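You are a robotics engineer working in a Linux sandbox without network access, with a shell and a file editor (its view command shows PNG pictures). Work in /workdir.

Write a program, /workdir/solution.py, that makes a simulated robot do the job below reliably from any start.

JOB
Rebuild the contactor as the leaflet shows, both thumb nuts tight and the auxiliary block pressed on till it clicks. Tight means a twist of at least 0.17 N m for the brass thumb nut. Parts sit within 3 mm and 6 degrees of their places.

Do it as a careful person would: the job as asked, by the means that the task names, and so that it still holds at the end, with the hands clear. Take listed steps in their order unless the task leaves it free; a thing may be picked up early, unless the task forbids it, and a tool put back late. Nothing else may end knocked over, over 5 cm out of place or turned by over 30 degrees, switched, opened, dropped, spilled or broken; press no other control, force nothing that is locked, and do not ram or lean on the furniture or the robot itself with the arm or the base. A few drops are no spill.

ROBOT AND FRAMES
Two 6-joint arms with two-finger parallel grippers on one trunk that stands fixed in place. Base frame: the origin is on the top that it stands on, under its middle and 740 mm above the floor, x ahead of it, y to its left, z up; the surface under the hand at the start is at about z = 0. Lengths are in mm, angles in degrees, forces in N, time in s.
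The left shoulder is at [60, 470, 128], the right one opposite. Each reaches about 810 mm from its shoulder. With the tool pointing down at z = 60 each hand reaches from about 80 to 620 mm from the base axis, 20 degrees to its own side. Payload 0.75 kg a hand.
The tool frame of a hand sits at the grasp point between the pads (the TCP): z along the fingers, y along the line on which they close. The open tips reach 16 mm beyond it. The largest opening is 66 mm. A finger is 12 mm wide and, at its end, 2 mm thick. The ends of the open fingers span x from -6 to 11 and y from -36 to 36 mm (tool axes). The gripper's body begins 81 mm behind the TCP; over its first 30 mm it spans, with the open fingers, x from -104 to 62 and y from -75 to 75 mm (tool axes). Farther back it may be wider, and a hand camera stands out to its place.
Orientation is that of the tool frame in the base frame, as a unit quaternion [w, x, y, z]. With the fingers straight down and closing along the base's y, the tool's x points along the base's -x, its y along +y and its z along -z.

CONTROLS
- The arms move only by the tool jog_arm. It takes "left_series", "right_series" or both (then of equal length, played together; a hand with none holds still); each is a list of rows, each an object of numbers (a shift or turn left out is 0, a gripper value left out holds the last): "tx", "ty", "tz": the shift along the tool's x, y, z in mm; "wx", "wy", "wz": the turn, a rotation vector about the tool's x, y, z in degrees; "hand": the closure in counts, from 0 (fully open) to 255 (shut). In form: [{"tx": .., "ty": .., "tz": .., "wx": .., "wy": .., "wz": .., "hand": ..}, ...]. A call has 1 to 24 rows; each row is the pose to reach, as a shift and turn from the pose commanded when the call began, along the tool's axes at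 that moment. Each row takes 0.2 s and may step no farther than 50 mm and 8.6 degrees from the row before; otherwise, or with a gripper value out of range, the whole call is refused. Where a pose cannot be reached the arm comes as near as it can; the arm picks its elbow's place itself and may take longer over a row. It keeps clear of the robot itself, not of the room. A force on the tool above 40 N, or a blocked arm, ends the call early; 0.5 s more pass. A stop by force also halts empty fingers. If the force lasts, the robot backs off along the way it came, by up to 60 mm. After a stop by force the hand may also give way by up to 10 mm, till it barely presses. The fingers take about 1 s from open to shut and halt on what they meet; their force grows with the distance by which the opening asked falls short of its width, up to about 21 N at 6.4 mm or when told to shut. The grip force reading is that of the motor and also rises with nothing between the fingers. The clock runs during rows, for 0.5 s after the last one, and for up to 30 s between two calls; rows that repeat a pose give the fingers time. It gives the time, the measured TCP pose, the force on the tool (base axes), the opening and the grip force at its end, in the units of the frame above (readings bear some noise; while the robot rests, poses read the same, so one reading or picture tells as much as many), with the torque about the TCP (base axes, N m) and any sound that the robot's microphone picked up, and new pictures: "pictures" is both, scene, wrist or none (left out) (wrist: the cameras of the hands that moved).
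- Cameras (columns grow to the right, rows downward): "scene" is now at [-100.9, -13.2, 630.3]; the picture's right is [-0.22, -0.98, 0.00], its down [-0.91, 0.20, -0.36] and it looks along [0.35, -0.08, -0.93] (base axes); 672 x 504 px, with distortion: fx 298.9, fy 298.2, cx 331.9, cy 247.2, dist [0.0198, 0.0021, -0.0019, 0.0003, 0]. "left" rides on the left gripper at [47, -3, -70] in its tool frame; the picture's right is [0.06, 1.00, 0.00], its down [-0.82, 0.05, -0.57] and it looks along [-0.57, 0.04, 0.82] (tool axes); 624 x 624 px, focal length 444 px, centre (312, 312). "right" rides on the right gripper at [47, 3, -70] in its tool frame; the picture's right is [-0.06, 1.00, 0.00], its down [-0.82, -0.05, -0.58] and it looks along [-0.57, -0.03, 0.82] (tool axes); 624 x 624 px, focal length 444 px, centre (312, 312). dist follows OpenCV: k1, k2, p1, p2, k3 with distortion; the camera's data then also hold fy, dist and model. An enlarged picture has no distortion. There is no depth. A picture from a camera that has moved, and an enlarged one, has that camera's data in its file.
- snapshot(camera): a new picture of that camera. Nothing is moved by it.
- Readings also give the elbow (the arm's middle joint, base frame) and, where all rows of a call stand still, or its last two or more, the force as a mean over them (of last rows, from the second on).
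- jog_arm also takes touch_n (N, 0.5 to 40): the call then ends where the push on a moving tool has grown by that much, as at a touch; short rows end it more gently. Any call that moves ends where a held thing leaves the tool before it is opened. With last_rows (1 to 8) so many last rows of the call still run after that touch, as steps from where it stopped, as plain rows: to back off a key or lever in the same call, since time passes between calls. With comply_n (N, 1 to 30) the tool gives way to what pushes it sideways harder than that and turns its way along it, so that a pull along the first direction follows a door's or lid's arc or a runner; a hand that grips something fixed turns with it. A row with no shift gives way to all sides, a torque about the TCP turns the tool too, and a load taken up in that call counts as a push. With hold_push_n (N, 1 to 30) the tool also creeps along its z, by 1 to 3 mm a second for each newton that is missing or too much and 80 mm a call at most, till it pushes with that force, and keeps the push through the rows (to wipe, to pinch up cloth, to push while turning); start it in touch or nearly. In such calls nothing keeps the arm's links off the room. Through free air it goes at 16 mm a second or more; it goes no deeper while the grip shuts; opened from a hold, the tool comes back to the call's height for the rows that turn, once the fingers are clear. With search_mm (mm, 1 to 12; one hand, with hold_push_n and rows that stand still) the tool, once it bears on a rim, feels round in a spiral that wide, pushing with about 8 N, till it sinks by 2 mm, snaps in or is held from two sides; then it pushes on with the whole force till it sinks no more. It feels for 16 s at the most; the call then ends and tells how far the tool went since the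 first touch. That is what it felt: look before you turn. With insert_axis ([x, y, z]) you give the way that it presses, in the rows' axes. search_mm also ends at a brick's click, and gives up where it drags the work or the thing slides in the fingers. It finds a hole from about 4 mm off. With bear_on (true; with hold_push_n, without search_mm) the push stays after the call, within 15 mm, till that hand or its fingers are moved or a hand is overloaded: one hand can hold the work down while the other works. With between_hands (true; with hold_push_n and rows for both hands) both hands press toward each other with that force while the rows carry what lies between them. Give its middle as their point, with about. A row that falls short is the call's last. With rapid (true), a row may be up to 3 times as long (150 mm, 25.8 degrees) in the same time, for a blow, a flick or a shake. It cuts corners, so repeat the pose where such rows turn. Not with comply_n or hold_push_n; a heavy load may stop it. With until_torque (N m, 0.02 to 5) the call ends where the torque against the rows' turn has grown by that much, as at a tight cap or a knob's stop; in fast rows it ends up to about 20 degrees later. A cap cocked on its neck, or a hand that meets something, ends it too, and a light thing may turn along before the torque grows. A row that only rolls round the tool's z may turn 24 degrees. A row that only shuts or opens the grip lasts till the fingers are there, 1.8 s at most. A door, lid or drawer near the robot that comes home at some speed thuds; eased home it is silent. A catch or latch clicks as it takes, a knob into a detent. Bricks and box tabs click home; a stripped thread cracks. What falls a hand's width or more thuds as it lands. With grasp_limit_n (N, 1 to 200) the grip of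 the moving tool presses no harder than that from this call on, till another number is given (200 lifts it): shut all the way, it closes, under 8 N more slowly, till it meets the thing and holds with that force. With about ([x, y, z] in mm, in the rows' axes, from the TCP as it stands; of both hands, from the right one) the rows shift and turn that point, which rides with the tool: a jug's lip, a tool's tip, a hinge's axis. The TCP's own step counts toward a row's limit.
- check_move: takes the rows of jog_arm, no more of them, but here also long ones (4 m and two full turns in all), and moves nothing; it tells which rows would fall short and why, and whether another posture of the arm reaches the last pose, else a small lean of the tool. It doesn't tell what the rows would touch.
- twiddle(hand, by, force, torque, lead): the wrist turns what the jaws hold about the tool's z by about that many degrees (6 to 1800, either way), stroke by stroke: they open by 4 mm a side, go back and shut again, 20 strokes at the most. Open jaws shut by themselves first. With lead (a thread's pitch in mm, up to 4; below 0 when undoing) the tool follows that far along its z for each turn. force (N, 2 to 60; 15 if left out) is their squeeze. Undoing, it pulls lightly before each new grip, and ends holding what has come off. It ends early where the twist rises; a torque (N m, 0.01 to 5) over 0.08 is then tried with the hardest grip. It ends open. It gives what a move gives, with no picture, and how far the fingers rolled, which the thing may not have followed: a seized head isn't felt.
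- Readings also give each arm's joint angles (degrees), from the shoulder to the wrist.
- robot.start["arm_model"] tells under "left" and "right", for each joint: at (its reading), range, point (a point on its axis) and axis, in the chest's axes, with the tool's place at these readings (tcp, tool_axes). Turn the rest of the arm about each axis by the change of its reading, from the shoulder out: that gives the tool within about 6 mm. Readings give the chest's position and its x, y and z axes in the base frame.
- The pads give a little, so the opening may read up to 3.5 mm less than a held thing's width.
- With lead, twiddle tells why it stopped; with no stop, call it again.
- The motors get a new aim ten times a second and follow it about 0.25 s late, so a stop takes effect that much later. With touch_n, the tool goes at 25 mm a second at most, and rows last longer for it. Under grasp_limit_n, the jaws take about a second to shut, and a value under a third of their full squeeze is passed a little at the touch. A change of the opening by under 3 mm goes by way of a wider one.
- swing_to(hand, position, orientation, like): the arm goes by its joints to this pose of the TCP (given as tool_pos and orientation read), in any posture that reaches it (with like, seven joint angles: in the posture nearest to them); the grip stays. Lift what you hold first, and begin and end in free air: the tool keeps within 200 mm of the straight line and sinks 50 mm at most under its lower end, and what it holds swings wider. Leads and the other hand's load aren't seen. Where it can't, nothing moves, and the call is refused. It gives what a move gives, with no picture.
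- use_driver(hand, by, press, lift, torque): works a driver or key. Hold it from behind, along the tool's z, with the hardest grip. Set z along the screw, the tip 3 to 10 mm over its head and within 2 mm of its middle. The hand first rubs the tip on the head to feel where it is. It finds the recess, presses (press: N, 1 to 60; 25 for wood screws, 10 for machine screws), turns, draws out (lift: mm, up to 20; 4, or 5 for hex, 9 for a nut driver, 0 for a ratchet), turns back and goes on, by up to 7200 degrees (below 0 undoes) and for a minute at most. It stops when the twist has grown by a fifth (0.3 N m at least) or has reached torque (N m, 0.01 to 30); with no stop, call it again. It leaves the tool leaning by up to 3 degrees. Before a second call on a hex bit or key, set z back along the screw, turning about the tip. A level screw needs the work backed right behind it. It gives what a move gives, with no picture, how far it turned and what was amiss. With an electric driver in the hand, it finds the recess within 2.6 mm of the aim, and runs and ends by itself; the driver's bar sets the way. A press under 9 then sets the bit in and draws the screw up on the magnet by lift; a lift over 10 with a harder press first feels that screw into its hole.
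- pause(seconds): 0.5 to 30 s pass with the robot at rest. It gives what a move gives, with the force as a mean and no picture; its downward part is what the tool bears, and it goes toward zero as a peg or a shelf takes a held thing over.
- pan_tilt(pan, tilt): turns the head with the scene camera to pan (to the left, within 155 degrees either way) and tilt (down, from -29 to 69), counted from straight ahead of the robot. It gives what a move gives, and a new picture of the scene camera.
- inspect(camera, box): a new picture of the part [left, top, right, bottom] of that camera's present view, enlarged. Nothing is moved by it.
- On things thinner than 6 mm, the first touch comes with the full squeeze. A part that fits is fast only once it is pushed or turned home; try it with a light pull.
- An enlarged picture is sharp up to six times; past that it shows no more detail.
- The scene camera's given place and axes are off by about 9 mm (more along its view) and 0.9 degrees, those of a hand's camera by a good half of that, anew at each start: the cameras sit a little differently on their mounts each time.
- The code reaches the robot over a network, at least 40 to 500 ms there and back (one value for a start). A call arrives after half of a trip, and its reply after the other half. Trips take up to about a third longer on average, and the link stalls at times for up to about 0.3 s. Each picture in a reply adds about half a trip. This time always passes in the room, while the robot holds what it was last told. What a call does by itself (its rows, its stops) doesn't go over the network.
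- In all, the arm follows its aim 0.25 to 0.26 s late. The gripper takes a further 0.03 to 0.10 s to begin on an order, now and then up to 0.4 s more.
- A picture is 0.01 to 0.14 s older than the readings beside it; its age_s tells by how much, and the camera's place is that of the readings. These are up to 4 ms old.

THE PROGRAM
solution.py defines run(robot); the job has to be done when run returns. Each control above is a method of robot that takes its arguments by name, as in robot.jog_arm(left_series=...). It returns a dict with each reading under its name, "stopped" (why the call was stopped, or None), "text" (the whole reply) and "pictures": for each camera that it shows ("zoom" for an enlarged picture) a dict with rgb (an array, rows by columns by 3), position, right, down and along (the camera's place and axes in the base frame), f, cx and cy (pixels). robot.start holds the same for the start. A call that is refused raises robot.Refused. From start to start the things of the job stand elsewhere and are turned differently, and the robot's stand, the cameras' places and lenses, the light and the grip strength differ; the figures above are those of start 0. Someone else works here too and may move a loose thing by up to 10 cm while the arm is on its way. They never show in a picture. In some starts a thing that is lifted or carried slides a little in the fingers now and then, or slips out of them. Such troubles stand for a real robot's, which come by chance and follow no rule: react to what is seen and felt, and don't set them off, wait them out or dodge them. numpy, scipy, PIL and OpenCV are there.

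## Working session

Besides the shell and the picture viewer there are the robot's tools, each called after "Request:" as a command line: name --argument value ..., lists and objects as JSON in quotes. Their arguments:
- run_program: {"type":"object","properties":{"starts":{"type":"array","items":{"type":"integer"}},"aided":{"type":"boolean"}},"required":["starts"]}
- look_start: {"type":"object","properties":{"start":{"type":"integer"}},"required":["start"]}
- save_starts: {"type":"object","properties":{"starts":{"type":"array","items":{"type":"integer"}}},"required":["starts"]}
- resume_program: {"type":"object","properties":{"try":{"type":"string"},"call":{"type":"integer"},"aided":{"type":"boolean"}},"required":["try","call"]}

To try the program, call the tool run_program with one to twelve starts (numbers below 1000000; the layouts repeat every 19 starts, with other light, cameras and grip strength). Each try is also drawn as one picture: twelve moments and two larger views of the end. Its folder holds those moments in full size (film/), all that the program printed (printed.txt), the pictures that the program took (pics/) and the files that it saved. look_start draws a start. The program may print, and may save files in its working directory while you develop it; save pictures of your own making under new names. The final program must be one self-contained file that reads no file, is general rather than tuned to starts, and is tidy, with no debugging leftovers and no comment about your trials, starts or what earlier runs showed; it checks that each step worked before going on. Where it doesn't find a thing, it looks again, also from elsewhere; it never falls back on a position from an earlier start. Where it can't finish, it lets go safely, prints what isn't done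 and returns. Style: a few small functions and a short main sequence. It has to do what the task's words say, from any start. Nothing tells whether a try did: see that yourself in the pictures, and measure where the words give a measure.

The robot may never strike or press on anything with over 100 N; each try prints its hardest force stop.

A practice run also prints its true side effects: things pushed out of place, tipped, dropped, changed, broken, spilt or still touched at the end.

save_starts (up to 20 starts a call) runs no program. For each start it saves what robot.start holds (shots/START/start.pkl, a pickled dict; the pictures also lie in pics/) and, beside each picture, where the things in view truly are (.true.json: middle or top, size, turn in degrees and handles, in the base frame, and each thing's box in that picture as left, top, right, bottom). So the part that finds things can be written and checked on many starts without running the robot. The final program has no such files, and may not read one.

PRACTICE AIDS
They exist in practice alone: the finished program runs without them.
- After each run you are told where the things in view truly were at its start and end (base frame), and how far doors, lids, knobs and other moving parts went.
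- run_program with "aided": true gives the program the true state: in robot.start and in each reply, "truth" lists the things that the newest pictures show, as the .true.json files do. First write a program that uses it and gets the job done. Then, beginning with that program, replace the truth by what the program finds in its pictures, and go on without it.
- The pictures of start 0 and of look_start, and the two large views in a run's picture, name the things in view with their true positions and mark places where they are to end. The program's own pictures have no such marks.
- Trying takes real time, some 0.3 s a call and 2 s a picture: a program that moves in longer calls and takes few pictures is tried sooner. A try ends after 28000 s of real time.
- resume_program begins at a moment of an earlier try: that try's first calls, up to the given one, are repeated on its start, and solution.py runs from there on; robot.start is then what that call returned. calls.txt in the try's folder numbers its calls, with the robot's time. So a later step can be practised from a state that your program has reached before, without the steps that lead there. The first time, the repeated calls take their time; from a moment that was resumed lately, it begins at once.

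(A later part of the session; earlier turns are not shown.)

```bash
cd /workdir; cat dev/p0_head.py dev/p1_solid.py dev/p2_parts.py
```

```text
import cv2
import numpy as np
from scipy.spatial.transform import Rotation

# ---------------------------------------------------------------- poses (4 x 4, mm and degrees)


def pose(shift=(0, 0, 0), turn=(0, 0, 0)):
    T = np.eye(4)
    T[:3, :3] = Rotation.from_rotvec(np.asarray(turn, float), degrees=True).as_matrix()
    T[:3, 3] = shift
    return T


def inv(T):
    out = np.eye(4)
    out[:3, :3] = T[:3, :3].T
    out[:3, 3] = -T[:3, :3].T @ T[:3, 3]
    return out


def six(T):
    """The shift and the rotation vector of a pose."""
    return np.r_[T[:3, 3], Rotation.from_matrix(T[:3, :3]).as_rotvec(degrees=True)]


def carry(T, points):
    return np.asarray(points, float) @ T[:3, :3].T + T[:3, 3]


def adjoint(T):
    """Takes a small shift and turn from a frame at T over to the frame that T is given in."""
    R, out = T[:3, :3], np.zeros((6, 6))
    out[:3, :3] = out[3:, 3:] = R
    out[:3, 3:] = np.radians(np.cross(T[:3, 3], R.T).T)
    return out


def shifted(T, shift):
    return pose(shift) @ T


def raised(T, height):
    return shifted(T, (0, 0, height))


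def norm(v):
    return np.linalg.norm(v, axis=-1)


def unit(v):
    return v / (norm(v)[..., None] + 1e-9)


def yaw_of(T):
    return np.degrees(np.arctan2(T[1, 0], T[0, 0]))


def yaw_to(start, end):
    return np.degrees(np.arctan2(end[1] - start[1], end[0] - start[0]))


def tilt_of(T):
    return np.degrees(np.arccos(np.clip(T[2, 2], -1, 1)))


def wrap(angle, period=360):
    return (angle + period / 2) % period - period / 2


# ---------------------------------------------------------------- shapes, made of convex solids

PAINT = dict(unknown=(128, 128, 128), mat=(105, 150, 115), wood=(215, 185, 130), black=(28, 27, 25),
             plate=(160, 158, 150), steel=(140, 138, 128), iron=(135, 135, 128), copper=(185, 100, 45),
             silver=(215, 212, 205), beige=(160, 155, 128), tape=(140, 105, 25), brass=(185, 140, 50),
             red=(170, 45, 40), brown=(135, 88, 68), grey=(175, 175, 165), white=(195, 190, 175),
             blue=(70, 100, 180), hole=(45, 38, 28), finger=(28, 28, 25), veil=(28, 28, 25))
PAINT_NO = {name: k for k, name in enumerate(PAINT)}
DARK = [PAINT_NO["black"], PAINT_NO["finger"]]
CHROMA = np.float32([1, 1.5, 1.5])


def lab(rgb):
    return cv2.cvtColor(np.asarray(rgb, np.float32) / 255, cv2.COLOR_RGB2Lab) * CHROMA


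PAINT_LAB = lab([list(PAINT.values())])[0]


def loft(low, high, paint, traced=True):
    """A convex solid between two anticlockwise rings; only traced solids give edges to look for."""
    return np.array(low, float), np.array(high, float), PAINT_NO[paint], traced


def prism(ring, z, paint, traced=True):
    return loft(*[np.c_[ring, np.full(len(ring), height)] for height in z], paint, traced)


def rounded(size, corner):
    signs, angles = ((1, 1), (-1, 1), (-1, -1), (1, -1)), (0, 30, 60, 90) if corner else (0,)
    turns = [(sign, np.radians(90 * k + t)) for k, sign in enumerate(signs) for t in angles]
    return np.array([(np.array(size) / 2 - corner) * sign + corner * np.array([np.cos(t), np.sin(t)])
                     for sign, t in turns])


def box(size, z, paint, at=(0, 0), corner=0, traced=True):
    return prism(rounded(size, corner) + at, z, paint, traced)


def disc(width, z, paint, at=(0, 0), sides=16, traced=True):
    t = np.arange(sides) * 2 * np.pi / sides
    return prism(at + np.c_[np.cos(t), np.sin(t)] * width / (1 + np.cos(np.pi / sides)), z, paint, traced)


def frame(size, window, z, paint, corner=0, traced=True):
    """A box with a rectangular window through it."""
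    (a, _), (c, d), ring = size, window, rounded(size, corner)
    side = np.vstack([ring[:len(ring) // 2], [(-a / 2, d / 2), (a / 2, d / 2)]])
    return ([prism(s * side, z, paint, traced) for s in (-1, 1)]
            + [box(((a - c) / 2, d), z, paint, (s * (a + c) / 4, 0), traced=traced) for s in (-1, 1)])


def pairs(x, y=0):
    return sorted({(a * x, b * y) for a in (-1, 1) for b in (-1, 1)})


class Shape:
    """Corners, face planes and edges of a list of solids."""

    def __init__(self, solids):
        corners, planes, edges, paints, self.spans = [], [], [], [], []
        v = f = 0
        for low, high, paint, traced in solids:
            n = len(low)
            i, j = np.arange(n), (np.arange(n) + 1) % n
            normals = np.vstack([unit(np.cross(low[j] - low, high - low)), [0, 0, -1], [0, 0, 1]])
            planes.append(np.c_[normals, (normals * np.vstack([low, low[:1], high[:1]])).sum(1)])
            corners.append(np.vstack([low, high]))
            paints += [paint] * (n + 2)
            if traced:
                edges += [np.c_[v + i, v + j, f + i, np.full(n, f + n)],
                          np.c_[v + n + i, v + n + j, f + i, np.full(n, f + n + 1)],
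                          np.c_[v + j, v + n + j, f + i, f + j]]
            self.spans.append((v, f, f + n + 2))
            v, f = v + 2 * n, f + n + 2
        self.corners, self.planes = np.vstack(corners), np.vstack(planes)
        self.edges, self.paints = np.vstack(edges), np.array(paints)
        self.sharp = (self.planes[self.edges[:, 2], :3] * self.planes[self.edges[:, 3], :3]).sum(1) < 0.7
        self.low, self.high = self.corners.min(0), self.corners.max(0)
        self.middle = (self.low + self.high) / 2


# ---------------------------------------------------------------- the contactor's parts
# Each has its foot at z = 0 and its x along the contactor's length.

STUDS, POSTS = (-46, 46), (-22, 0, 22)


def base_solids():
    solids = [box((158.7, 118.9), (0, 7.3), "plate", corner=2), box((135.7, 55.6), (7.3, 7.5), "black", corner=2),
              box((110.2, 59.6), (7.3, 13), "black", corner=1)]
    solids += [disc(6.6, (7.3, 7.8), "steel", at) for at in pairs(69, 49)]
    solids += [disc(5.9, (7.5, 11.5), "silver", at) for at in pairs(62, 20)]
    solids += [box((18.7, 55.4), (13, 53.5), "black", at) for at in pairs(46.5)]
    solids += [box((14.4, 55.4), (53.5, 69.9), "black", at) for at in pairs(48.6)]
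    solids += [box((4.3, 22), (53.5, 69.9), "black", at) for at in pairs(39.3, 16.7)]
    return solids + [disc(4.95, (69.9, 113), "steel", (x, 0)) for x in STUDS]


def core_solids():
    solids = [box((65.8, 17.9), (0, 12), "iron"), box((13.9, 17.9), (12, 36), "iron")]
    solids += [box((8.9, 17.9), (12, 36), "iron", at) for at in pairs(28.45)]
    return solids + [box((2.4, 17.92), (35.5, 36.02), "copper", at) for at in pairs(28.45)]


def coil_solids():
    flange, window, lining = (45.05, 48.05), (15.25, 19.2), (17.2, 21.2)
    return (frame(flange, window, (0, 1.2), "beige", 2.5) + frame(flange, window, (20.5, 21.7), "beige", 2.5)
            + frame((42.7, 46), lining, (1.2, 20.5), "tape", 5) + frame(lining, window, (1.2, 20.5), "beige")
            + [disc(4.8, (21.7, 22.9), "brass", (15 * s, 18 * s)) for s in (-1, 1)])


def armature_solids():
    solids = [box((66, 17.75), (0, 9.5), "iron"), box((67.9, 22), (9.5, 15.75), "red", corner=0.8)]
    solids += [box((7, 9.9), (0.9, 15.3), "red", at) for at in pairs(37.45)]
    solids += [box((8.9, 12.9), (15.75, 32.25), "red", (x, 0)) for x in POSTS]
    return solids + [box((3.95, 7.9), (32.25, 41.3), "red", (x, 0)) for x in POSTS]


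def deck_solids():
    solids = frame((111, 55.6), (55.2, 15.2), (0, 9.85), "brown", 2)
    solids += [disc(5.9, (9, 9.87), "hole", (x, 0)) for x in STUDS]
    for x, side in [(x, side) for x in POSTS for side in (-1, 1)]:
        solids += [box((7.85, 7.85), (9.85, 11.8), "copper", (x, 13.55 * side)),
                   disc(5.6, (11.8, 11.95), "silver", (x, 13.55 * side)),
                   disc(4.7, (9.85, 12.2), "silver", (x, 24.9 * side))]
    return solids


def bridge_solids():
    return (frame((10.75, 33.85), (5.05, 9.15), (0, 8.7), "copper", 1.2)
            + [disc(6.3, (8.7, 8.8), "silver", at) for at in pairs(0, 12.55)])


def hood_solids():
    solids = [box((112, 43), (0, 21.25), "grey", corner=1.5)] + frame((28.6, 20.4), (24.5, 15.1), (21.25, 27.7), "grey")
    solids += [disc(6, (20, 21.27), "hole", (x, 0)) for x in STUDS]
    return solids + [box((1.5, 43.04), (4.5, 21.1), "hole", (x + k, 0)) for x in POSTS for k in (-4, 0, 4)]


def nut_solids():
    return [disc(23.4, (4.5, 14.5), "brass", sides=32), disc(22.4, (0, 4.5), "steel", sides=24),
            disc(5.4, (13.5, 14.52), "hole")]


def block_solids():
    return ([box((31.5, 41.4), (6.6, 24.75), "white", corner=1), box((31.5, 15.75), (24.75, 31.3), "black", corner=1),
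             box((7, 7), (30, 31.4), "blue"), box((21, 13), (0, 6.6), "white", traced=False)]
            + [disc(5.2, (24.75, 26.35), "steel", at) for at in pairs(7.9, 14.4)])


def finger_shape(opening, paint="veil"):
    def ring(side, back, front, thickness, z):
        near, far = sorted((side * opening / 2, side * (opening / 2 + thickness)))
        return [(front, far, z), (back, far, z), (back, near, z), (front, near, z)]
    blades = [loft(ring(s, -12.9, 24.7, 19.7, -50), ring(s, -1.9, 8.3, 1.2, 16), paint) for s in (-1, 1)]
    return Shape(blades + [box((44, 60), (-62, -41), "veil", at, traced=False) for at in
                           ((5, -opening / 2 - 44), (5, opening / 2 + 44))])


SHAPES = dict(base=Shape(base_solids()), core=Shape(core_solids()), coil=Shape(coil_solids()),
              armature=Shape(armature_solids()), deck=Shape(deck_solids()), bridge=Shape(bridge_solids()),
              hood=Shape(hood_solids()), nut=Shape(nut_solids()), block=Shape(block_solids()),
              board=Shape([box((198.7, 228.9), (0, 10), "wood", corner=1.5)]))
```

```bash
cd /workdir; cat dev/p3_vision.py dev/p5_scene.py
```

```text
# ---------------------------------------------------------------- fitting shapes to pictures


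class View:
    """A picture. Its bodies are pairs of a shape and its pose in the camera's frame."""

    def __init__(self, picture):
        self.rgb = np.asarray(picture["rgb"])
        self.f = float(picture["f"])
        self.centre = np.array([picture["cx"], picture["cy"]]) - 0.5
        self.size = np.array(self.rgb.shape[1::-1])
        self.lab = cv2.GaussianBlur(lab(self.rgb), (0, 0), 0.7)
        self.slope_maps = {}
        self.told = np.eye(4)
        u, _, vt = np.linalg.svd(np.c_[picture["right"], picture["down"], picture["along"]])
        self.told[:3, :3], self.told[:3, 3] = u @ vt, picture["position"]

    def pixels(self, points):
        return self.centre + self.f * points[..., :2] / np.maximum(points[..., 2:], 1)

    def rays(self, pixels):
        return np.c_[(pixels - self.centre) / self.f, np.ones(len(pixels))]

    def inside(self, pixels, margin=3):
        return ((pixels > margin) & (pixels < self.size - 1 - margin)).all(-1)

    def cast(self, pixels, bodies):
        """Depth, paint and face normal of what the bodies show at these pixels."""
        rays = self.rays(pixels)
        depth, paint, normal = np.full(len(rays), 1e6), np.zeros(len(rays), int), np.zeros((len(rays), 3))
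        for shape, T in bodies:
            corners = carry(T, shape.corners)
            spots, firsts = self.pixels(corners), [span[0] for span in shape.spans]
            lows, highs = np.minimum.reduceat(spots, firsts), np.maximum.reduceat(spots, firsts)
            near = np.flatnonzero(((pixels >= lows.min(0)) & (pixels <= highs.max(0))).all(1))
            if not len(near) or corners[:, 2].max() < 1:
                continue
            normals = shape.planes[:, :3] @ T[:3, :3].T
            offsets = shape.planes[:, 3] + normals @ T[:3, 3]
            x, y = pixels[near].T
            for (_, a, b), low, high in zip(shape.spans, lows, highs):
                k = near[(x >= low[0]) & (x <= high[0]) & (y >= low[1]) & (y <= high[1])]
                if len(k):
                    slope = rays[k] @ normals[a:b].T + 1e-12
                    t = offsets[a:b] / slope
                    entry = np.where(slope < 0, t, -1e9)
                    t_in, face = entry.max(1), a + entry.argmax(1)
                    hit = (t_in <= np.where(slope > 0, t, 1e9).min(1)) & (t_in > 1) & (t_in < depth[k] + 1e-3)
                    k, face = k[hit], face[hit]
                    depth[k], paint[k], normal[k] = t_in[hit], shape.paints[face], normals[face]
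        return depth, paint, normal

    def colours(self, pixels):
        flat = pixels.reshape(len(pixels), -1, 2).astype(np.float32)
        out = cv2.remap(self.lab, flat, None, cv2.INTER_LINEAR, borderMode=cv2.BORDER_REPLICATE)
        return out.reshape(pixels.shape[:-1] + (3,))

    def slopes(self, shrink, pad):
        """Colour slopes (3 along x, 3 along y) of the shrunk picture, levelled to a length under 1."""
        if shrink not in self.slope_maps:
            small = cv2.GaussianBlur(self.lab, (0, 0), 0.6 * shrink)[::shrink, ::shrink]
            g = np.dstack([cv2.Sobel(small, cv2.CV_32F, 1 - k, k, scale=0.25) for k in (0, 1)])
            self.slope_maps[shrink] = g / np.sqrt((g * g).sum(-1, keepdims=True) + 60)
        return np.pad(self.slope_maps[shrink], ((pad, pad), (pad, pad), (0, 0)))


class Outline:
    """Points on the edges of some bodies that should show in a view, and the colour step at each.

    The bodies are given in a frame of their own, which lies at T in the camera's frame."""

    def __init__(self, view, bodies, T, others=(), step=5.0):
        found = [self.edge_points(view, shape, at, T, step) for shape, at in bodies]
        self.points, self.tangents = (np.vstack([part[k] for part in found]) for k in (0, 1))
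        self.source = np.vstack([np.c_[np.full(len(part[2]), k), part[2]] for k, part in enumerate(found)])
        spots, across, points = self.project(view, T)
        probes = np.vstack([spots, spots - 1.5 * across, spots + 1.5 * across])
        depth, paint, normal = view.cast(probes, [(s, T @ at) for s, at in bodies] + list(others))
        depth, paint, normal = depth.reshape(3, -1), paint.reshape(3, -1), normal.reshape(3, -1, 3)
        z = points[:, 2]
        change = PAINT_LAB[paint[2]] - PAINT_LAB[paint[1]]
        crease = (normal[1] * normal[2]).sum(1) < 0.7
        keep = (depth[0] > z - 0.4) & (depth[1:].min(0) > z * 0.97) & ((paint[1] != paint[2]) | crease)
        keep &= ~np.isin(paint[1:], DARK).all(0) & (paint != PAINT_NO["veil"]).all(0)
        signed = (paint[1:].min(0) > 0) & (norm(change) > 22)
        self.change = (unit(change) * signed[:, None])[keep]
        self.weight = np.where(paint[1] == paint[2], 0.5, 1.0)[keep]
        self.points, self.tangents, self.source = self.points[keep], self.tangents[keep], self.source[keep]

    @staticmethod
    def edge_points(view, shape, at, T, step):
        eye = inv(T @ at)[:3, 3]
        facing = (shape.planes[:, :3] @ eye > shape.planes[:, 3])[shape.edges[:, 2:]].sum(1)
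        edges = shape.edges[(facing == 1) | ((facing == 2) & shape.sharp)]
        a, b = (carry(at, shape.corners[edges[:, k]]) for k in (0, 1))
        ends = carry(T, a), carry(T, b)
        length = np.minimum(norm(view.pixels(ends[0]) - view.pixels(ends[1])), 1500) + 1e-6
        length[(ends[0][:, 2] < 5) | (ends[1][:, 2] < 5)] = 1e-6
        total = np.cumsum(length)
        along = np.arange(step / 2, total[-1], step)
        k = np.searchsorted(total, along)
        t = 1 - (total[k] - along) / length[k]
        points = a[k] + t[:, None] * (b - a)[k]
        keep = view.inside(view.pixels(carry(T, points)))
        return points[keep], unit(b - a)[k][keep], np.c_[edges[k, :2], t][keep]

    def project(self, view, T):
        points = carry(T, self.points)
        spots = view.pixels(points)
        along = unit(view.pixels(carry(T, self.points + 0.1 * self.tangents)) - spots)
        return spots, along[:, ::-1] * (1, -1), points

    def strength(self, steps):
        """How well colour steps (points, samples, 3) agree with the steps expected."""
        size = norm(steps)
        ahead = np.maximum((steps * self.change[:, None]).sum(-1), 0)
        return np.where(self.change.any(1)[:, None], np.maximum(ahead, 0.25 * size), size)

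    def match(self, view, T, reach):
        """The place of the best edge across each point, within reach pixels, and its weight."""
        spots, across, _ = self.project(view, T)
        offsets = np.arange(-reach - 1.5, reach + 1.6, 0.5)
        line = spots[:, None] + offsets[:, None] * across[:, None]
        side = (across[:, ::-1] * (1, -1))[:, None]
        profile = sum(view.colours(line + k * side) for k in (-1.5, 0, 1.5)) / 3
        score = self.strength(profile[:, 4:] - profile[:, :-4])
        left, mid, right, offsets = score[:, :-2], score[:, 1:-1], score[:, 2:], offsets[3:-3]
        merit = np.where((mid >= left) & (mid > right), np.sqrt(mid), 0) * np.exp(-0.7 * (offsets / reach) ** 2)
        rows, best = np.arange(len(spots)), merit.argmax(1)
        l, m, r = left[rows, best], mid[rows, best], right[rows, best]
        offset = offsets[best] + np.clip(0.25 * (r - l) / np.maximum(2 * m - l - r, 1e-6), -0.25, 0.25)
        weight = np.clip((m - 2) / 8, 0, 1) * (merit[rows, best] > 0) * view.inside(spots) * self.weight
        return spots + offset[:, None] * across, across, weight

    def slide(self, view, T, reach, shrink, count=2):
        """The best few shifts of the whole outline in the picture, as (score, shift)."""
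        spots, across, _ = self.project(view, T)
        k = np.flatnonzero(view.inside(spots))
        k = k[::len(k) // 300 + 1]
        if len(k) < 8:
            return []
        pad = int(reach / shrink) + 1
        cells = np.lib.stride_tricks.sliding_window_view(view.slopes(shrink, pad + 1), (2 * pad + 1,) * 2, (0, 1))
        x, y = np.round(spots[k] / shrink).astype(int).T + 1
        cells, across = cells[y, x].reshape(len(k), 2, 3, -1), across[k].astype(np.float32)
        steps = cells[:, 0] * across[:, :1, None] + cells[:, 1] * across[:, 1:, None]
        power = (steps * steps).sum(1)
        ahead = np.maximum(np.einsum("nc,ncs->ns", self.change[k].astype(np.float32), steps), 0)
        agree = np.where(self.change[k].any(1)[:, None], 1.3 * ahead * np.sqrt(power), power - 0.25)
        score = (self.weight[k] @ agree / self.weight[k].sum()).reshape(2 * pad + 1, -1)
        y, x = np.nonzero(score >= cv2.dilate(score, np.ones((5, 5))))
        return [(score[y[i], x[i]], (np.array([x[i], y[i]]) - pad) * shrink) for i in np.argsort(-score[y, x])[:count]]

    def quality(self, view, T):
        """The share of the outline that lies on an edge in the picture."""
        if len(self.points) < 8:
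            return 0.0
        found, _, weight = self.match(view, T, 2.5)
        miss = norm(found - self.project(view, T)[0])
        return float((weight * np.exp(-(miss / 1.2) ** 2)).sum() / self.weight.sum())


def spread(sigma):
    return np.diag(np.square(sigma)).astype(float) if np.ndim(sigma) == 1 else sigma


def image_motion(view, T, points, across):
    """How far the points move across the picture for each mm and degree that their frame moves."""
    seen = carry(T, points)
    pull = np.c_[across, -(across * seen[:, :2]).sum(1) / seen[:, 2]] * view.f / seen[:, 2:] @ T[:3, :3]
    return np.c_[pull, np.radians(np.cross(points, pull))]


def refine(view, outline, T, prior, sigma, reaches):
    """Pulls an outline onto the picture's edges. sigma tells, along the outline's own axes, how far
    it may be from the prior pose. Gives the pose and its covariance."""
    hessian = stiffness = np.linalg.inv(spread(sigma))
    for reach in reaches if len(outline.points) >= 8 else ():
        found, across, weight = outline.match(view, T, reach)
        for _ in range(3):
            miss = ((found - view.pixels(carry(T, outline.points))) * across).sum(1)
            jac = image_motion(view, T, outline.points, across)
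            w = 0.5 * weight / (1 + (miss / (0.3 * reach)) ** 2) ** 2 / (0.25 * reach) ** 2
            hessian = jac.T @ (jac * w[:, None]) + stiffness
            move = np.linalg.solve(hessian, jac.T @ (w * miss) - stiffness @ six(inv(prior) @ T))
            T = T @ pose(move[:3], move[3:])
    return T, np.linalg.inv(hessian)


def locate(view, bodies, prior, sigma, others=(), starts=None, keep=3):
    """Finds the bodies near a prior pose in the camera's frame: (pose, covariance, quality)."""
    sigma, trials, outline = spread(sigma), [], None
    for T in [prior] if starts is None else starts:
        outline = Outline(view, bodies, T, others)
        if len(outline.points) < 8:
            continue
        middle = np.tile(outline.points.mean(0), (2, 1))
        jac = image_motion(view, T, middle, np.eye(2))
        blur = jac @ sigma @ jac.T + np.eye(2)
        reach = min(2.5 * np.sqrt(blur.diagonal().max()) + 3, 90)
        shrink = int(np.clip(round(reach / 14), 1, 4))
        for score, shift in outline.slide(view, T, reach, shrink):
            goal, moved = view.pixels(carry(T, middle[0])) + shift, T
            for _ in range(2):
                move = sigma @ jac.T @ np.linalg.solve(blur, goal - view.pixels(carry(moved, middle[0])))
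                moved = moved @ pose(move[:3], move[3:])
            trials.append((score, moved, T, shrink))
    best = (prior, sigma, 0.0)
    for _, T, start, shrink in sorted(trials, key=lambda trial: -trial[0])[:keep]:
        T, _ = refine(view, Outline(view, bodies, T, others), T, start, sigma, (2 + 2.5 * shrink, 2 + 1.5 * shrink, 3.5))
        outline = Outline(view, bodies, T, others, 3.5)
        T, cov = refine(view, outline, T, start, sigma, (3.5, 2.5, 2))
        quality = outline.quality(view, T)
        if quality > best[2]:
            best = (T, cov, quality)
    return best


# ---------------------------------------------------------------- the head camera


class Head:
    def __init__(self, robot):
        self.robot, self.fix = robot, np.eye(4)
        self.wide = View(robot.pan_tilt(pan=0, tilt=68)["pictures"]["scene"])

    def zoom(self, point, width):
        """An enlarged picture that spans so many mm around a point."""
        centre = carry(inv(self.fix @ self.wide.told), point)
        spot, half = self.wide.pixels(centre), np.array([0.5, 0.375]) * width * self.wide.f / centre[2]
        box = np.clip(np.r_[spot - half, spot + half], 0, np.tile(self.wide.size, 2)).round().astype(int)
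        view = View(self.robot.inspect(camera="scene", box=box.tolist())["pictures"]["zoom"])
        view.eye, view.doubt, view.hidden = self.fix @ view.told, spread([0.2, 0.2, 0.4, 0.02, 0.02, 0.05]), []
        return view
```

```bash
cd /workdir; cat dev/p4_arm.py
```

```text
# ---------------------------------------------------------------- an arm and its camera

FULL_OPENING, FINGER_TIP = 66, 16
EASY_REACH, LONGEST_REACH = 555, 597  # from the shoulder to the wrist
DRAG = np.array([0.28, 0.6, 0.3, 0.12, 0.1, 0.25])  # how far each joint trails its command, in degrees
FLEX = [1.2, 1.2, 1.2, 0.3, 0.3, 0.3]  # the part of the tool's error that changes with the posture
ROW_KEYS = ("tx", "ty", "tz", "wx", "wy", "wz")


class Trouble(Exception):
    pass


class Arm:
    """One arm. Its poses are true ones: the readings, set right by what its camera has seen."""

    def __init__(self, robot, side):
        self.robot, self.side = robot, side
        model = robot.start["arm_model"][side]
        self.joints = [k for k, (low, high) in enumerate(model["range"]) if high > low]
        self.zero = np.array(model["at"])[self.joints]
        self.axes = unit(np.array(model["axis"]))[self.joints]
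        self.points = np.array(model["point"])[self.joints] + robot.start["chest position"]
        self.tool = pose(np.add(model["tcp"], robot.start["chest position"]))
        self.tool[:3, :3] = Rotation.from_matrix(np.transpose(model["tool_axes"])).as_matrix()
        self.errors = np.zeros(15)  # of the six joints' readings, of the shoulder's place, and the flex
        self.doubt = spread([0.7, 0.8, 0.8, 3, 3, 4, 8, 8, 2] + FLEX)
        self.slack = np.zeros(6)
        self.held, self.load, self.held_width = None, None, 0  # the part in the fingers and its pose on the tool
        self.read(robot.start)
        self.looked_from = self.q
        self.mount = self.find_mount(View(robot.start["pictures"][side]))

    def chain(self, q):
        """The tool's pose at these joint angles, and its motion along its own axes for a degree of each."""
        T, motions = np.eye(4), []
        turns = Rotation.from_rotvec(self.axes * (q - self.zero)[:, None], degrees=True).as_matrix()
        for axis, point, R in zip(self.axes, self.points, turns):
            motions.append((T[:3, :3] @ axis, carry(T, point)))
            T = T @ np.block([[R, (point - R @ point)[:, None]], [np.zeros(3), 1]])
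        T = T @ self.tool
        axes, points = np.transpose(motions, (1, 0, 2))
        return T, np.hstack([np.radians(np.cross(axes, T[:3, 3] - points)) @ T[:3, :3], axes @ T[:3, :3]]).T

    def solve(self, T, q):
        for _ in range(30):
            now, jac = self.chain(q)
            step = np.linalg.solve(jac, six(inv(now) @ T))
            q = q + step / max(1, abs(step).max() / 20)
            if abs(step).max() < 1e-3:
                break
        return q

    def pose_at(self, q):
        joints, place, *flex = np.split(self.errors, (6, 9, 12))
        return shifted(self.chain(q + joints)[0], place) @ pose(*flex)

    def angles_for(self, T, q):
        joints, place, *flex = np.split(self.errors, (6, 9, 12))
        return self.solve(shifted(T @ inv(pose(*flex)), -place), q + joints) - joints

    @property
    def pose(self):
        return self.pose_at(self.q)

    def read(self, reply):
        w, x, y, z = reply[self.side + "_orientation"]
        told = pose(reply[self.side + "_tool_pos"], Rotation.from_quat([x, y, z, w]).as_rotvec(degrees=True))
        self.q = self.solve(told, np.array(reply[self.side + "_joint angles"])[self.joints])
        self.opening, self.force = reply[self.side + "_width"], np.array(reply[self.side + "_contact_force"])
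        return reply

    def find_mount(self, view):
        """The camera's true pose on the tool, from where it sees the fingers."""
        told = inv(view.told) @ self.pose
        starts = [shifted(told, (0, 0, z)) for z in (-8, -4, 0, 4, 8)]
        fingers = [(finger_shape(self.opening, "finger"), np.eye(4))]
        return inv(locate(view, fingers, told, [4, 4, 4, 0.5, 0.5, 0.5], starts=starts)[0])

    def jog(self, rows, **options):
        reply = self.read(self.robot.jog_arm(**{self.side + "_series": rows}, **options))
        if reply["stopped"]:
            self.slack = np.zeros(6)
        if self.held and self.opening < self.held_width - 3:
            part, self.held.pose, self.held = self.held, self.pose @ self.load, None
            raise Trouble(f"the {part.kind} left the fingers")
        return reply

    def follow(self, path, slack, **options):
        """Runs through joint angles, with the commands leading them by slack. False if it was stopped."""
        start = self.chain(self.q + self.slack)[0]
        rows = [dict(zip(ROW_KEYS, six(inv(start) @ self.chain(q + slack)[0]).tolist())) for q in path]
        try:
            stopped = self.jog(rows, **options)["stopped"]
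        except Trouble:
            self.slack = np.zeros(6)
            raise
        if not stopped:
            self.slack = path[-1] + slack - self.q
        return not stopped

    def to_wrist(self, T):
        """From the shoulder to the wrist, with the tool at this pose."""
        return carry(T @ inv(self.tool), self.points[4]) - self.points[1]

    def move(self, goal, speed=150):
        """Goes straight to a pose through free air, at about this many mm a second."""
        if not 100 < norm(self.to_wrist(goal)) < LONGEST_REACH:
            raise Trouble(f"the {self.side} arm can't reach so far")
        start, first, last = self.pose, self.q, self.angles_for(goal, self.nearest_roll(goal))
        count = int(np.ceil(1.4 * max(norm(goal[:3, 3] - start[:3, 3]) / (0.2 * speed), abs(last - first).max() / 6.5,
                                      norm(six(inv(start) @ goal)[3:]) / 6.5, 0.5)))
        path = []
        for t in np.arange(1, count + 1) / count:
            t -= 0.05 * np.sin(2 * np.pi * t)
            q = first + t * (last - first)
            T = self.pose_at(q)
            T[:3, 3] = start[:3, 3] + t * (goal[:3, 3] - start[:3, 3])
            path.append(self.angles_for(T, q))
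        for k in range(0, count, 24):
            part, before = path[k:k + 24], self.q
            ending = part[-1] - (part[-4] if len(part) > 6 else before)
            slack = np.where(abs(ending) > 0.3, np.sign(ending) * DRAG, np.clip(self.slack, -2 * DRAG, 2 * DRAG))
            if not self.follow(part, slack):
                raise Trouble(f"the {self.side} arm met something")
            self.slack = np.where(abs(self.q - before) > 2, slack, self.slack)

    def rise(self, height, speed=100):
        """Goes straight up till the TCP is at this height."""
        if height > self.pose[2, 3] + 2:
            self.move(raised(self.pose, height - self.pose[2, 3]), speed)

    def draw_up(self, height):
        """Lifts the tool slowly and straight, as off a peg."""
        path = [self.angles_for(raised(self.pose, z), self.q) for z in np.arange(0.6, height + 0.3, 0.6)]
        lifting = (abs(path[-1] - self.q) > 0.01 * height) * (0, 1, 1, 0, 1, 0)
        if not self.follow(path, np.where(lifting, np.sign(path[-1] - self.q) * DRAG, self.slack)):
            raise Trouble(f"the {self.side} hand is caught")

    def sink(self, goal, preload=5):
        """Lowers the tool to a pose in small steps and steers at each. False if something holds it up
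        although the command leads by preload mm."""
        lag, stalls = -3, 0
        down = np.sign(self.angles_for(raised(self.pose, -1), self.q) - self.q) * (0, 1, 1, 0, 0, 0)
        slack = np.where(down * self.slack < abs(down) * DRAG, down * DRAG, self.slack)
        while (above := self.pose[2, 3] - goal[2, 3]) > 0.6 and stalls < 4:
            step = np.clip(min(np.clip(above / 4, 1.5, 6), preload - lag), 0, None)
            aim = self.angles_for(raised(goal, above), self.q)
            lower = self.angles_for(raised(goal, above - step), aim) - aim
            if not self.follow([self.q + 0.6 * (aim - self.q) + lower], slack):
                return False
            sunk = above - (self.pose[2, 3] - goal[2, 3])
            lag = 0 if sunk > max(0.7 * step, 1) else lag + step - sunk
            slack, stalls = self.slack, stalls + (step < 0.5)
            note("  sink", inv(goal) @ self.pose, lag, self.force)
        return above <= 0.6

    def nearest_roll(self, goal):
        """The present joint angles, with the arm and the wrist turned toward a pose."""
        q, shoulder = self.q.copy(), self.points[0]
        for joint, angle in ((0, lambda T: yaw_to(shoulder, T[:3, 3])), (5, yaw_of)):
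            now, jac = self.chain(q)
            q[joint] = wrap(q[joint] + wrap(angle(goal) - angle(now)) * np.sign(now[2, :3] @ jac[3:, joint]))
        return q

    def settle(self, goal, within=2.0):
        """Goes to a pose and corrects till the tool rests within so many mm of it."""
        for _ in range(5):
            self.move(goal, 120)
            miss = self.pose[:3, 3] - goal[:3, 3]
            if norm(miss[:2]) < within and abs(miss[2]) < 3:
                break

    def grip(self, opening):
        self.held = None
        self.jog([dict(hand=float(np.clip(255 * (1 - opening / FULL_OPENING), 0, 255)))] * 2)

    def look(self):
        """A picture, with the camera's pose (eye), the doubt about that, and what the hand itself hides."""
        view = View(self.jog([dict(tx=0)], pictures="wrist")["pictures"][self.side])
        kept = np.r_[np.ones(9), np.full(6, np.exp(-(2 + norm(self.q - self.looked_from)) / 60))]
        self.errors, self.looked_from = self.errors * kept, self.q
        self.doubt = self.doubt * np.outer(kept, kept) + spread([0] * 9 + FLEX) * (1 - kept ** 2)
        view.hidden = [(finger_shape(self.opening - 1), inv(self.mount))]
        self.stamp(view)
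        return view

    def stamp(self, view):
        jac = self.sensitivity()
        view.eye, view.doubt = self.pose @ self.mount, jac @ self.doubt @ jac.T

    def sensitivity(self):
        """How the camera moves, along its own axes, with each of the errors."""
        T, jac = self.chain(self.q + self.errors[:6])
        return adjoint(inv(self.mount)) @ np.hstack([jac, np.vstack([T[:3, :3].T, np.zeros((3, 3))]), np.eye(6)])

    def learn(self, view, eye, doubt):
        """Takes in the camera's pose as a picture showed it, and the doubt that is left about it."""
        gain = self.doubt @ self.sensitivity().T @ np.linalg.inv(view.doubt)
        for _ in range(4):
            self.errors += gain @ six(inv(self.pose @ self.mount) @ eye)
        self.doubt -= gain @ (view.doubt - doubt) @ gain.T
        self.stamp(view)
```

```bash
cd /workdir; cat dev/p6_job.py
```

```text
# ---------------------------------------------------------------- picking and fitting

# How a part is held: the fingertips' height over its foot, its width between the pads, the hand's turn and lean.
LEANS = range(-15, 21, 5)
GRIPS = dict(core=(17, 13.9, 90, [0]), coil=(8, 48, 0, [15]), armature=(17.5, 12.9, 0, LEANS), deck=(0, 55.6, 0, LEANS),
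             bridge=(0, 33.9, 0, LEANS), hood=(5, 43, 0, LEANS), nut=(4.5, 23.4, 0, [0]), block=(9, 41.4, 0, LEANS))
# Where it goes: the part that guides it, its height over that one's foot, and how far it slides on.
SEATS = dict(core=("base", 13, 6.5), coil=("core", 12, 24), armature=("base", 53, 16.5), deck=("base", 69.9, 43.1),
             bridge=("armature", 32.25, 9.05), hood=("base", 79.75, 33.25), nut=("base", 101, 12),
             block=("hood", 21.1, 6.6))
CLEAR = 128  # a height above the studs
DOWN = pose(turn=(180, 0, 0))


class Part:
    def __init__(self, kind, T):
        self.kind, self.shape, self.pose = kind, SHAPES[kind], T


def level(T):
    return pose(T[:3, 3], (0, 0, yaw_of(T)))


def hold_of(kind, lean=0):
    """The tool's pose in the frame of a part that it holds."""
    height, _, turn, _ = GRIPS[kind]
    tips = pose((0, 0, height + 5 * abs(np.sin(np.radians(lean)))), (0, 0, turn)) @ DOWN
    return tips @ pose(turn=(0, lean, 0)) @ pose((0 if kind == "nut" else -2.5, 0, -FINGER_TIP))


def best_hold(arm, part, seat):
    """Leans the hand so that the elbow needn't swing far back at the part, nor the arm stretch at the seat."""
    def strain(lean):
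        hold = hold_of(part.kind, lean)
        cramped = 200 - norm(arm.to_wrist(part.pose @ hold)[:2])
        stretched = norm(arm.to_wrist(raised(seat, CLEAR - seat[2, 3]) @ hold)) - EASY_REACH
        return max(cramped, 0) + 2 * max(stretched, 0) + abs(lean)
    return hold_of(part.kind, min(GRIPS[part.kind][3], key=strain))


def bodies(view, parts):
    return [(part.shape, inv(view.eye) @ part.pose) for part in parts]


def find(view, parts, sigma, others=()):
    """Fits parts that belong together. Gives the first one's pose in the camera's frame, its covariance
    and the quality of the fit."""
    prior = inv(view.eye) @ parts[0].pose
    over = adjoint(inv(prior))
    doubt = spread(sigma) + over @ view.doubt @ over.T
    group = [(part.shape, inv(parts[0].pose) @ part.pose) for part in parts]
    turns = np.sqrt(doubt[5, 5]) * np.array([-1, 0, 1]) if doubt[5, 5] > 4 else [0]
    starts = [prior @ pose(turn=(0, 0, turn)) for turn in turns]
    return locate(view, group, prior, doubt, view.hidden + bodies(view, others), starts)


class Job:
    def __init__(self, robot):
        self.robot = robot
        self.arms = [Arm(robot, side) for side in ("left", "right")]
        self.head = Head(robot)
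        self.base, self.loose, self.fitted = None, [], []

    def go_home(self, arm):
        side = np.sign(arm.points[0, 1])
        arm.move(pose((190, 260 * side, 200), (0, 0, 90 * side)) @ DOWN)

    def facing(self, arm, T, kind):
        """The pose, or the same turned by half, whichever suits the arm better."""
        wanted = 180 if GRIPS[kind][2] else yaw_to(T[:3, 3], arm.points[0])
        if kind == "nut":
            return pose(T[:3, 3], (0, 0, wanted))
        return min([T, T @ pose(turn=(0, 0, 180))], key=lambda way: abs(wrap(yaw_of(way @ hold_of(kind)) - wanted)))

    def see_contactor(self, arm, view, others=()):
        """Sets the arm's pose right by where its camera sees the contactor."""
        T, cov, quality = find(view, [self.base] + self.fitted, [0.001] * 6, others)
        if quality > 0.4:
            arm.learn(view, self.base.pose @ inv(T), adjoint(T) @ cov @ adjoint(T).T)
        return quality > 0.4

    def see_held(self, arm, view, scale=1.0):
        part, over = arm.held, adjoint(inv(arm.load) @ pose((0, 0, FINGER_TIP - 5)))
        doubt = over @ spread(scale * np.array([1.5, 1, 2.5, 1.5, 3, 1.5])) @ over.T
        T, _, quality = locate(view, [(part.shape, np.eye(4))], inv(arm.mount) @ arm.load, doubt, view.hidden)
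        if quality > 0.35:
            arm.load = arm.mount @ T
        part.pose = arm.pose @ arm.load
        return quality > 0.35

    def get_bearings(self, arm):
        """Looks at the contactor from a few sides, which shows how far the arm's readings are off."""
        T = self.facing(arm, self.base.pose, "nut")
        for shift, turn in (((55, 0, 185), 0), ((30, 40, 165), 25), ((30, -40, 150), -25)):
            arm.move(T @ pose(shift, (0, 0, turn)) @ DOWN)
            self.see_contactor(arm, arm.look())

    def see_loose(self, arm, part, sigma):
        view = arm.look()
        T, _, quality = find(view, [part], sigma, [other for other in self.loose if other is not part])
        if quality < 0.4:
            raise Trouble(f"the {part.kind} is not where it was")
        part.pose = self.facing(arm, level(view.eye @ T), part.kind)

    def pick(self, arm, part, seat):
        part.pose = self.facing(arm, part.pose, part.kind)
        hold, width = best_hold(arm, part, seat), GRIPS[part.kind][1]
        self._hold=hold; note("lean", hold @ inv(hold_of(part.kind)))
        arm.move(raised(part.pose @ hold, 55))
        self.see_loose(arm, part, [2, 2, 0.5, 0.2, 0.2, 2])
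        arm.settle(raised(part.pose @ hold, part.shape.high[2] - GRIPS[part.kind][0] + 12))
        self.see_loose(arm, part, [0.5, 0.5, 0.5, 0.2, 0.2, 1])
        arm.grip(width + 12)
        arm.sink(part.pose @ hold, 2)
        arm.load = inv(arm.pose) @ part.pose
        note("grip", arm.load @ hold)
        if (arm.load @ hold)[2, 3] > 3:
            raise Trouble(f"the fingers did not get down beside the {part.kind}")
        arm.grip(0)
        if abs(arm.opening - width) > 2.5:
            raise Trouble(f"the {part.kind} is not between the fingers")
        arm.held, arm.held_width, arm.load[1, 3] = part, arm.opening, 0
        arm.draw_up(12)
        arm.move(raised(arm.pose, 38), 60)
        if not self.see_held(arm, arm.look()):
            raise Trouble(f"the {part.kind} does not show in the fingers")
        note("held", arm.opening, arm.load @ hold)

    def seat_of(self, arm, kind, along):
        guide, height, _ = SEATS[kind]
        guide = next(part for part in [self.base] + self.fitted if part.kind == guide)
        seat = guide.pose @ pose((along * np.sign(guide.pose[:3, 0] @ self.base.pose[:3, 0]), 0, height))
        return self.facing(arm, seat, kind)

    def check_aim(self, arm, contactor=True):
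        view = arm.look()
        self.see_held(arm, view)
        note("load", arm.load @ self._hold)
        if contactor and not self.see_contactor(arm, view, [arm.held]):
            raise Trouble("the contactor is not where it was")
        arm.held.pose = arm.pose @ arm.load

    def place(self, arm, part, seat):
        slide = SEATS[part.kind][2]
        blind = part.kind in ("deck", "hood")

        def at(height):
            return raised(seat, height) @ inv(arm.load)

        def height():
            return (inv(seat) @ arm.pose @ arm.load)[2, 3]

        top = CLEAR - seat[2, 3]
        back = (arm.pose[:3, 3] - self.base.pose[:3, 3]) * (1, 1, 0)
        arm.move(pose((*(self.base.pose[:2, 3] + 170 * unit(back)[:2]), at(top + 5)[2, 3])) @ pose(turn=six(arm.pose)[3:]))
        if blind:
            aside = [shifted(at(top), side * seat[:3, 1]) for side in (-55, 55)]
            arm.settle(min(aside, key=lambda T: norm(arm.to_wrist(T))))
            self.check_aim(arm)
            arm.settle(at(top))
            _compare(self, arm, seat)
        else:
            arm.settle(at(top))
            self.check_aim(arm)
        if top > slide + 20:
            arm.sink(at(slide + 10))
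            self.check_aim(arm)
        for attempt in range(8):
            if arm.sink(at(slide - 3.5)):
                break
            self.check_aim(arm, not blind)
            note("held up", inv(seat) @ arm.pose @ arm.load)
            if blind: _compare(self, arm, seat)
            if height() < slide - 2.5:
                break
            if part.kind in ("nut", "block"):
                return
            arm.move(at(slide + 8), 30)
        else:
            raise Trouble("it would not go in")
        if blind: _compare(self, arm, seat)
        arm.sink(at(-3))
        self.check_aim(arm, not blind)
        note("seen", inv(seat) @ arm.pose @ arm.load)
        if part.kind in ("nut", "block"):
            return
        self.release(arm, part, seat)

    def release(self, arm, part, seat):
        arm.grip(GRIPS[part.kind][1] + 10)
        arm.move(raised(arm.pose, 25), 40)
        arm.rise(CLEAR + 25, 80)
        arm.grip(FULL_OPENING)
        view = arm.look()
        self.see_contactor(arm, view, [part])
        T, _, quality = find(view, [part], [1, 1, 2, 1, 1, 1], [self.base] + self.fitted)
        part.pose = view.eye @ T
        note("seated", inv(seat) @ part.pose, quality)
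        self.loose.remove(part)
        self.fitted.append(part)
```

```bash
cd /workdir; cat dev/hooks.py dev/main_dev.py dev/main_x2.py dev/show.sh dev/lg.py
```

```text
# ======================= development hooks
import pickle as _pk, os as _os, time as _time, sys as _sys
np.set_printoptions(suppress=True,linewidth=200,precision=2)
_N=[0]; _LOG=[]; _PIC=[0]
def note(label,*a):
    print('%4d'%_N[0],label,*[six(x) if getattr(x,'shape',None)==(4,4) else (round(x,2) if isinstance(x,float) else x) for x in a])
class _Spy:
    def __init__(s,r): s._r=r; s.start=r.start; s.Refused=r.Refused
    def __getattr__(s,n):
        f=getattr(s._r,n)
        def g(**kw):
            r=f(**kw); _N[0]+=1
            _LOG.append((n,kw,{k:v for k,v in r.items() if k not in('pictures','truth')}))
            if r.get('stopped'): note('STOPPED',n,r['stopped'])
            for l in r['text'].split('\n'):
                if not any(l.startswith(w) for w in ('time','left_','right_','chest','head pan','left joints','right joints','stops so','stopped')) and n not in('inspect','pan_tilt'): note('TEXT',l[:400])
            return r
        return g
_locate=locate
_KIND={id(s):k for k,s in SHAPES.items()}
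def locate(view,bodies,prior,sigma,others=(),starts=None,keep=3):
    t0=_time.process_time()
    T,cov,q=_locate(view,bodies,prior,sigma,others,starts,keep)
    name=_KIND.get(id(bodies[0][0]),'fingers')
    if _SAVE:
        _os.makedirs('fits',exist_ok=True); _PIC[0]+=1
        if not hasattr(view,'_im'): view._im=cv2.resize((255*(view.rgb/255.)**.75).astype(np.uint8),None,fx=1.5,fy=1.5,interpolation=cv2.INTER_CUBIC); view._k=0; view._n=_N[0]
        ol=Outline(view,bodies,T,others,4)
        if len(ol.points):
            for p in (ol.project(view,T)[0]+.5)*1.5-.5: cv2.circle(view._im,(int(p[0]*16),int(p[1]*16)),12,[(0,255,255),(255,0,255),(255,255,0)][view._k%3],-1,cv2.LINE_AA,4)
        cv2.putText(view._im,'%d %s %.2f'%(view._n,name,q),(5,20+22*view._k),0,.7,(255,255,0),2); view._k+=1
        cv2.imwrite('fits/%04d%s.jpg'%(view._n,'' if _N[0] else '_%d'%_PIC[0]),view._im[...,::-1])
        _pk.dump(dict(n=view._n,name=name,bodies=[(_KIND.get(id(s)),a) for s,a in bodies],prior=prior,sigma=sigma,others=[(_KIND.get(id(s)) or s.corners,a) for s,a in others],starts=starts,T=T,q=q),open('fits/%04d_%d.pkl'%(view._n,view._k),'wb'))
    note('   fit',name,q,inv(prior)@T,'sd',np.sqrt(cov.diagonal()),'%.1fs'%(_time.process_time()-t0))
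    return T,cov,q
_SAVE=True
def _truth_parts(truth):
    out=[]
    for t in truth:
        for key,kind in (('base','base'),('core','core'),('coil','coil'),('armature','armature'),('deck','deck'),('hood','hood'),('bridge','bridge'),('nut','nut'),('auxiliary','block')):
            if key in t['name']: out.append(Part(kind,pose(t['centre'][:2]+[t['foot_top_z'][0]],(0,0,t['yaw']))))
    return out
class _P(_pk.Pickler):
    def persistent_id(s,o):
        if isinstance(o,_Spy): return 'robot'
        if isinstance(o,Shape) and id(o) in _KIND: return 'shape '+_KIND[id(o)]
        if isinstance(o,type) and o.__name__ in ('Job','Arm','Head','Part','View','Shape'): return 'class '+o.__name__
def _checkpoint(job,label):
    job._n=_N[0]; _P(open('cp_%04d.pkl'%_N[0],'wb')).dump(job); note('CHECKPOINT',label)
def _restore(robot,path):
    class U(_pk.Unpickler):
        def persistent_load(s,k): return robot if k=='robot' else SHAPES[k[6:]] if k[0]=='s' else globals()[k[6:]]
    job=U(open(path,'rb')).load(); _N[0]=job._n
    return job
def _compare(job,arm,seat):
    view=job.head.zoom(seat[:3,3],250); part=arm.held; part.pose=arm.pose@arm.load
    T,_,q=find(view,[job.base]+job.fitted,[1,1,.1,.02,.02,.5],[part]); view.eye=job.base.pose@inv(T); view.doubt*=.01
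    T,_,q=find(view,[part],[1,1,.2,.2,.2,.5],[job.base]+job.fitted)
    note('COMPARE arm',inv(seat)@part.pose,'head',inv(seat)@view.eye@T)
def _tr(robot,label,*keys):
    r=robot.snapshot(camera='scene')
    note(label,[(t['name'][:9],t['centre'],t['tilt'],t['foot_top_z'],t['yaw']) for t in r.get('truth',[]) if any(k in t['name'] for k in keys)])
def run(robot):
    robot=_Spy(robot)
    try:
        if RESUME: job=_restore(robot,RESUME)
        else:
            job=Job(robot); parts=_truth_parts(robot.start['truth'])
            job.base=[p for p in parts if p.kind=='base'][0]; job.loose=[p for p in parts if p.kind!='base']
            for arm in job.arms:
                T=arm.pose; T[0,3]=220; T[2,3]=max(T[2,3],240); arm.move(T); job.go_home(arm)
            view=job.head.zoom(job.base.pose[:3,3],250); view.doubt=spread([5,5,9,.6,.6,.6])
            T,_,q=find(view,[job.base],[1,1,1,.1,.1,1]); job.head.fix=job.base.pose@inv(T)@inv(view.told)
            for arm in job.arms:
                job.get_bearings(arm); job.go_home(arm); note('errors',arm.errors)
            _checkpoint(job,'bearings')
        steps=[('core',0),('coil',0),('armature',0),('deck',0),('bridge',-22),('bridge',0),('bridge',22),('hood',0),('nut',46)]
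        for kind,along in steps[len(job.fitted):UPTO]:
            part=[p for p in job.loose if p.kind==kind][0]; arm=job.arms[int(part.pose[1,3]<0)]
            note('=====',kind)
            if kind=='nut': along=min(STUDS,key=lambda a:norm(arm.to_wrist(job.seat_of(arm,kind,a)@DOWN)))
            seat=job.seat_of(arm,kind,along); job.pick(arm,part,seat); job.place(arm,part,seat)
            if kind!='nut': job.go_home(arm)
            _checkpoint(job,kind)
    except Trouble as e:
        note('TROUBLE',str(e))
    finally:
        _pk.dump(_LOG,open('log.pkl','wb'))
        print(' '*2500)
def run(robot):
    robot=_Spy(robot)
    try:
        if RESUME: job=_restore(robot,RESUME)
        else:
            job=Job(robot); parts=_truth_parts(robot.start['truth'])
            job.base=[p for p in parts if p.kind=='base'][0]; job.loose=[p for p in parts if p.kind!='base']
            for arm in job.arms:
                T=arm.pose; T[0,3]=220; T[2,3]=max(T[2,3],240); arm.move(T); job.go_home(arm)
            view=job.head.zoom(job.base.pose[:3,3],250); view.doubt=spread([5,5,9,.6,.6,.6])
            T,_,q=find(view,[job.base],[1,1,1,.1,.1,1]); job.head.fix=job.base.pose@inv(T)@inv(view.told)
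            for arm in job.arms:
                job.get_bearings(arm); job.go_home(arm); note('errors',arm.errors)
            _checkpoint(job,'bearings')
        steps=[('deck',0),('hood',0),('nut',46)]
        for kind,along in steps[len(job.fitted):UPTO]:
            part=[p for p in job.loose if p.kind==kind][0]; arm=job.arms[int(part.pose[1,3]<0)]
            note('=====',kind)
            if kind=='nut': along=min(STUDS,key=lambda a:norm(arm.to_wrist(job.seat_of(arm,kind,a)@DOWN)))
            seat=job.seat_of(arm,kind,along)
            try: job.pick(arm,part,seat)
            except Trouble as e:
                note('TROUBLE',str(e)); job.go_home(arm)
                part.pose=min([p for p in _truth_parts(robot.snapshot(camera='scene')['truth']) if p.kind==kind],key=lambda p:norm(p.pose[:3,3]-part.pose[:3,3])).pose
                job.pick(arm,part,seat)
            job.place(arm,part,seat)
            if kind!='nut': job.go_home(arm)
            _checkpoint(job,kind)
        _tr(robot,'on stud','nut','base')
        arm.grip(36); arm.look(); job.head.zoom(seat[:3,3],150); _tr(robot,'released','nut','base'); _checkpoint(job,'released')
        for k in range(6):
            r=arm.read(robot.twiddle(hand='right',by=720,lead=0.8,torque=0.22)); arm.slack=np.zeros(6)
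            note('after',inv(seat@hold_of('nut'))@arm.pose,arm.opening,arm.force)
            arm.look(); _tr(robot,'twiddled','nut','base')
            if 'rolled: 720' not in r['text']: break
        job.head.zoom(seat[:3,3],150)
    except Trouble as e:
        note('TROUBLE',str(e))
    finally:
        _pk.dump(_LOG,open('log.pkl','wb'))
        print(' '*2500)
#!/bin/bash
# show.sh [run prefix] [from pattern]
cd /workdir; R=$(ls -d runs/${1}* | tail -n 1); echo $R; sed -n "/${2:-.}/,\$p" $R/printed.txt | grep -v -E "${3:-sink}|^ *$" | sed -E 's/ sd \[.*//; s/ +/ /g' | cut -c1-220
import pickle,sys,glob,numpy as np
np.set_printoptions(suppress=True,linewidth=200,precision=1)
R=glob.glob('/workdir/runs/%s*'%sys.argv[1])[0]; a,b=int(sys.argv[2]),int(sys.argv[3]); off=int(sys.argv[4]) if len(sys.argv)>4 else 0
L=pickle.load(open(R+'/log.pkl','rb'))
for i,(n,kw,r) in enumerate(L):
    k=i+1+off
    if a<=k<=b:
        s='left' if 'left_series' in kw or kw.get('hand')=='left' else 'right'
        if s+'_tool_pos' not in r: print(k,n); continue
        print(k,n[:5],s[0],len(kw.get(s+'_series',[])),'t',r['time'],np.array(r[s+'_tool_pos']),'F',np.array(r[s+'_contact_force']),'M',r[s+'_moment'],'w',r[s+'_width'],'q',np.array(r[s+'_joint angles'])[[0,1,3,4,5,6]],r['stopped'] or '')
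```

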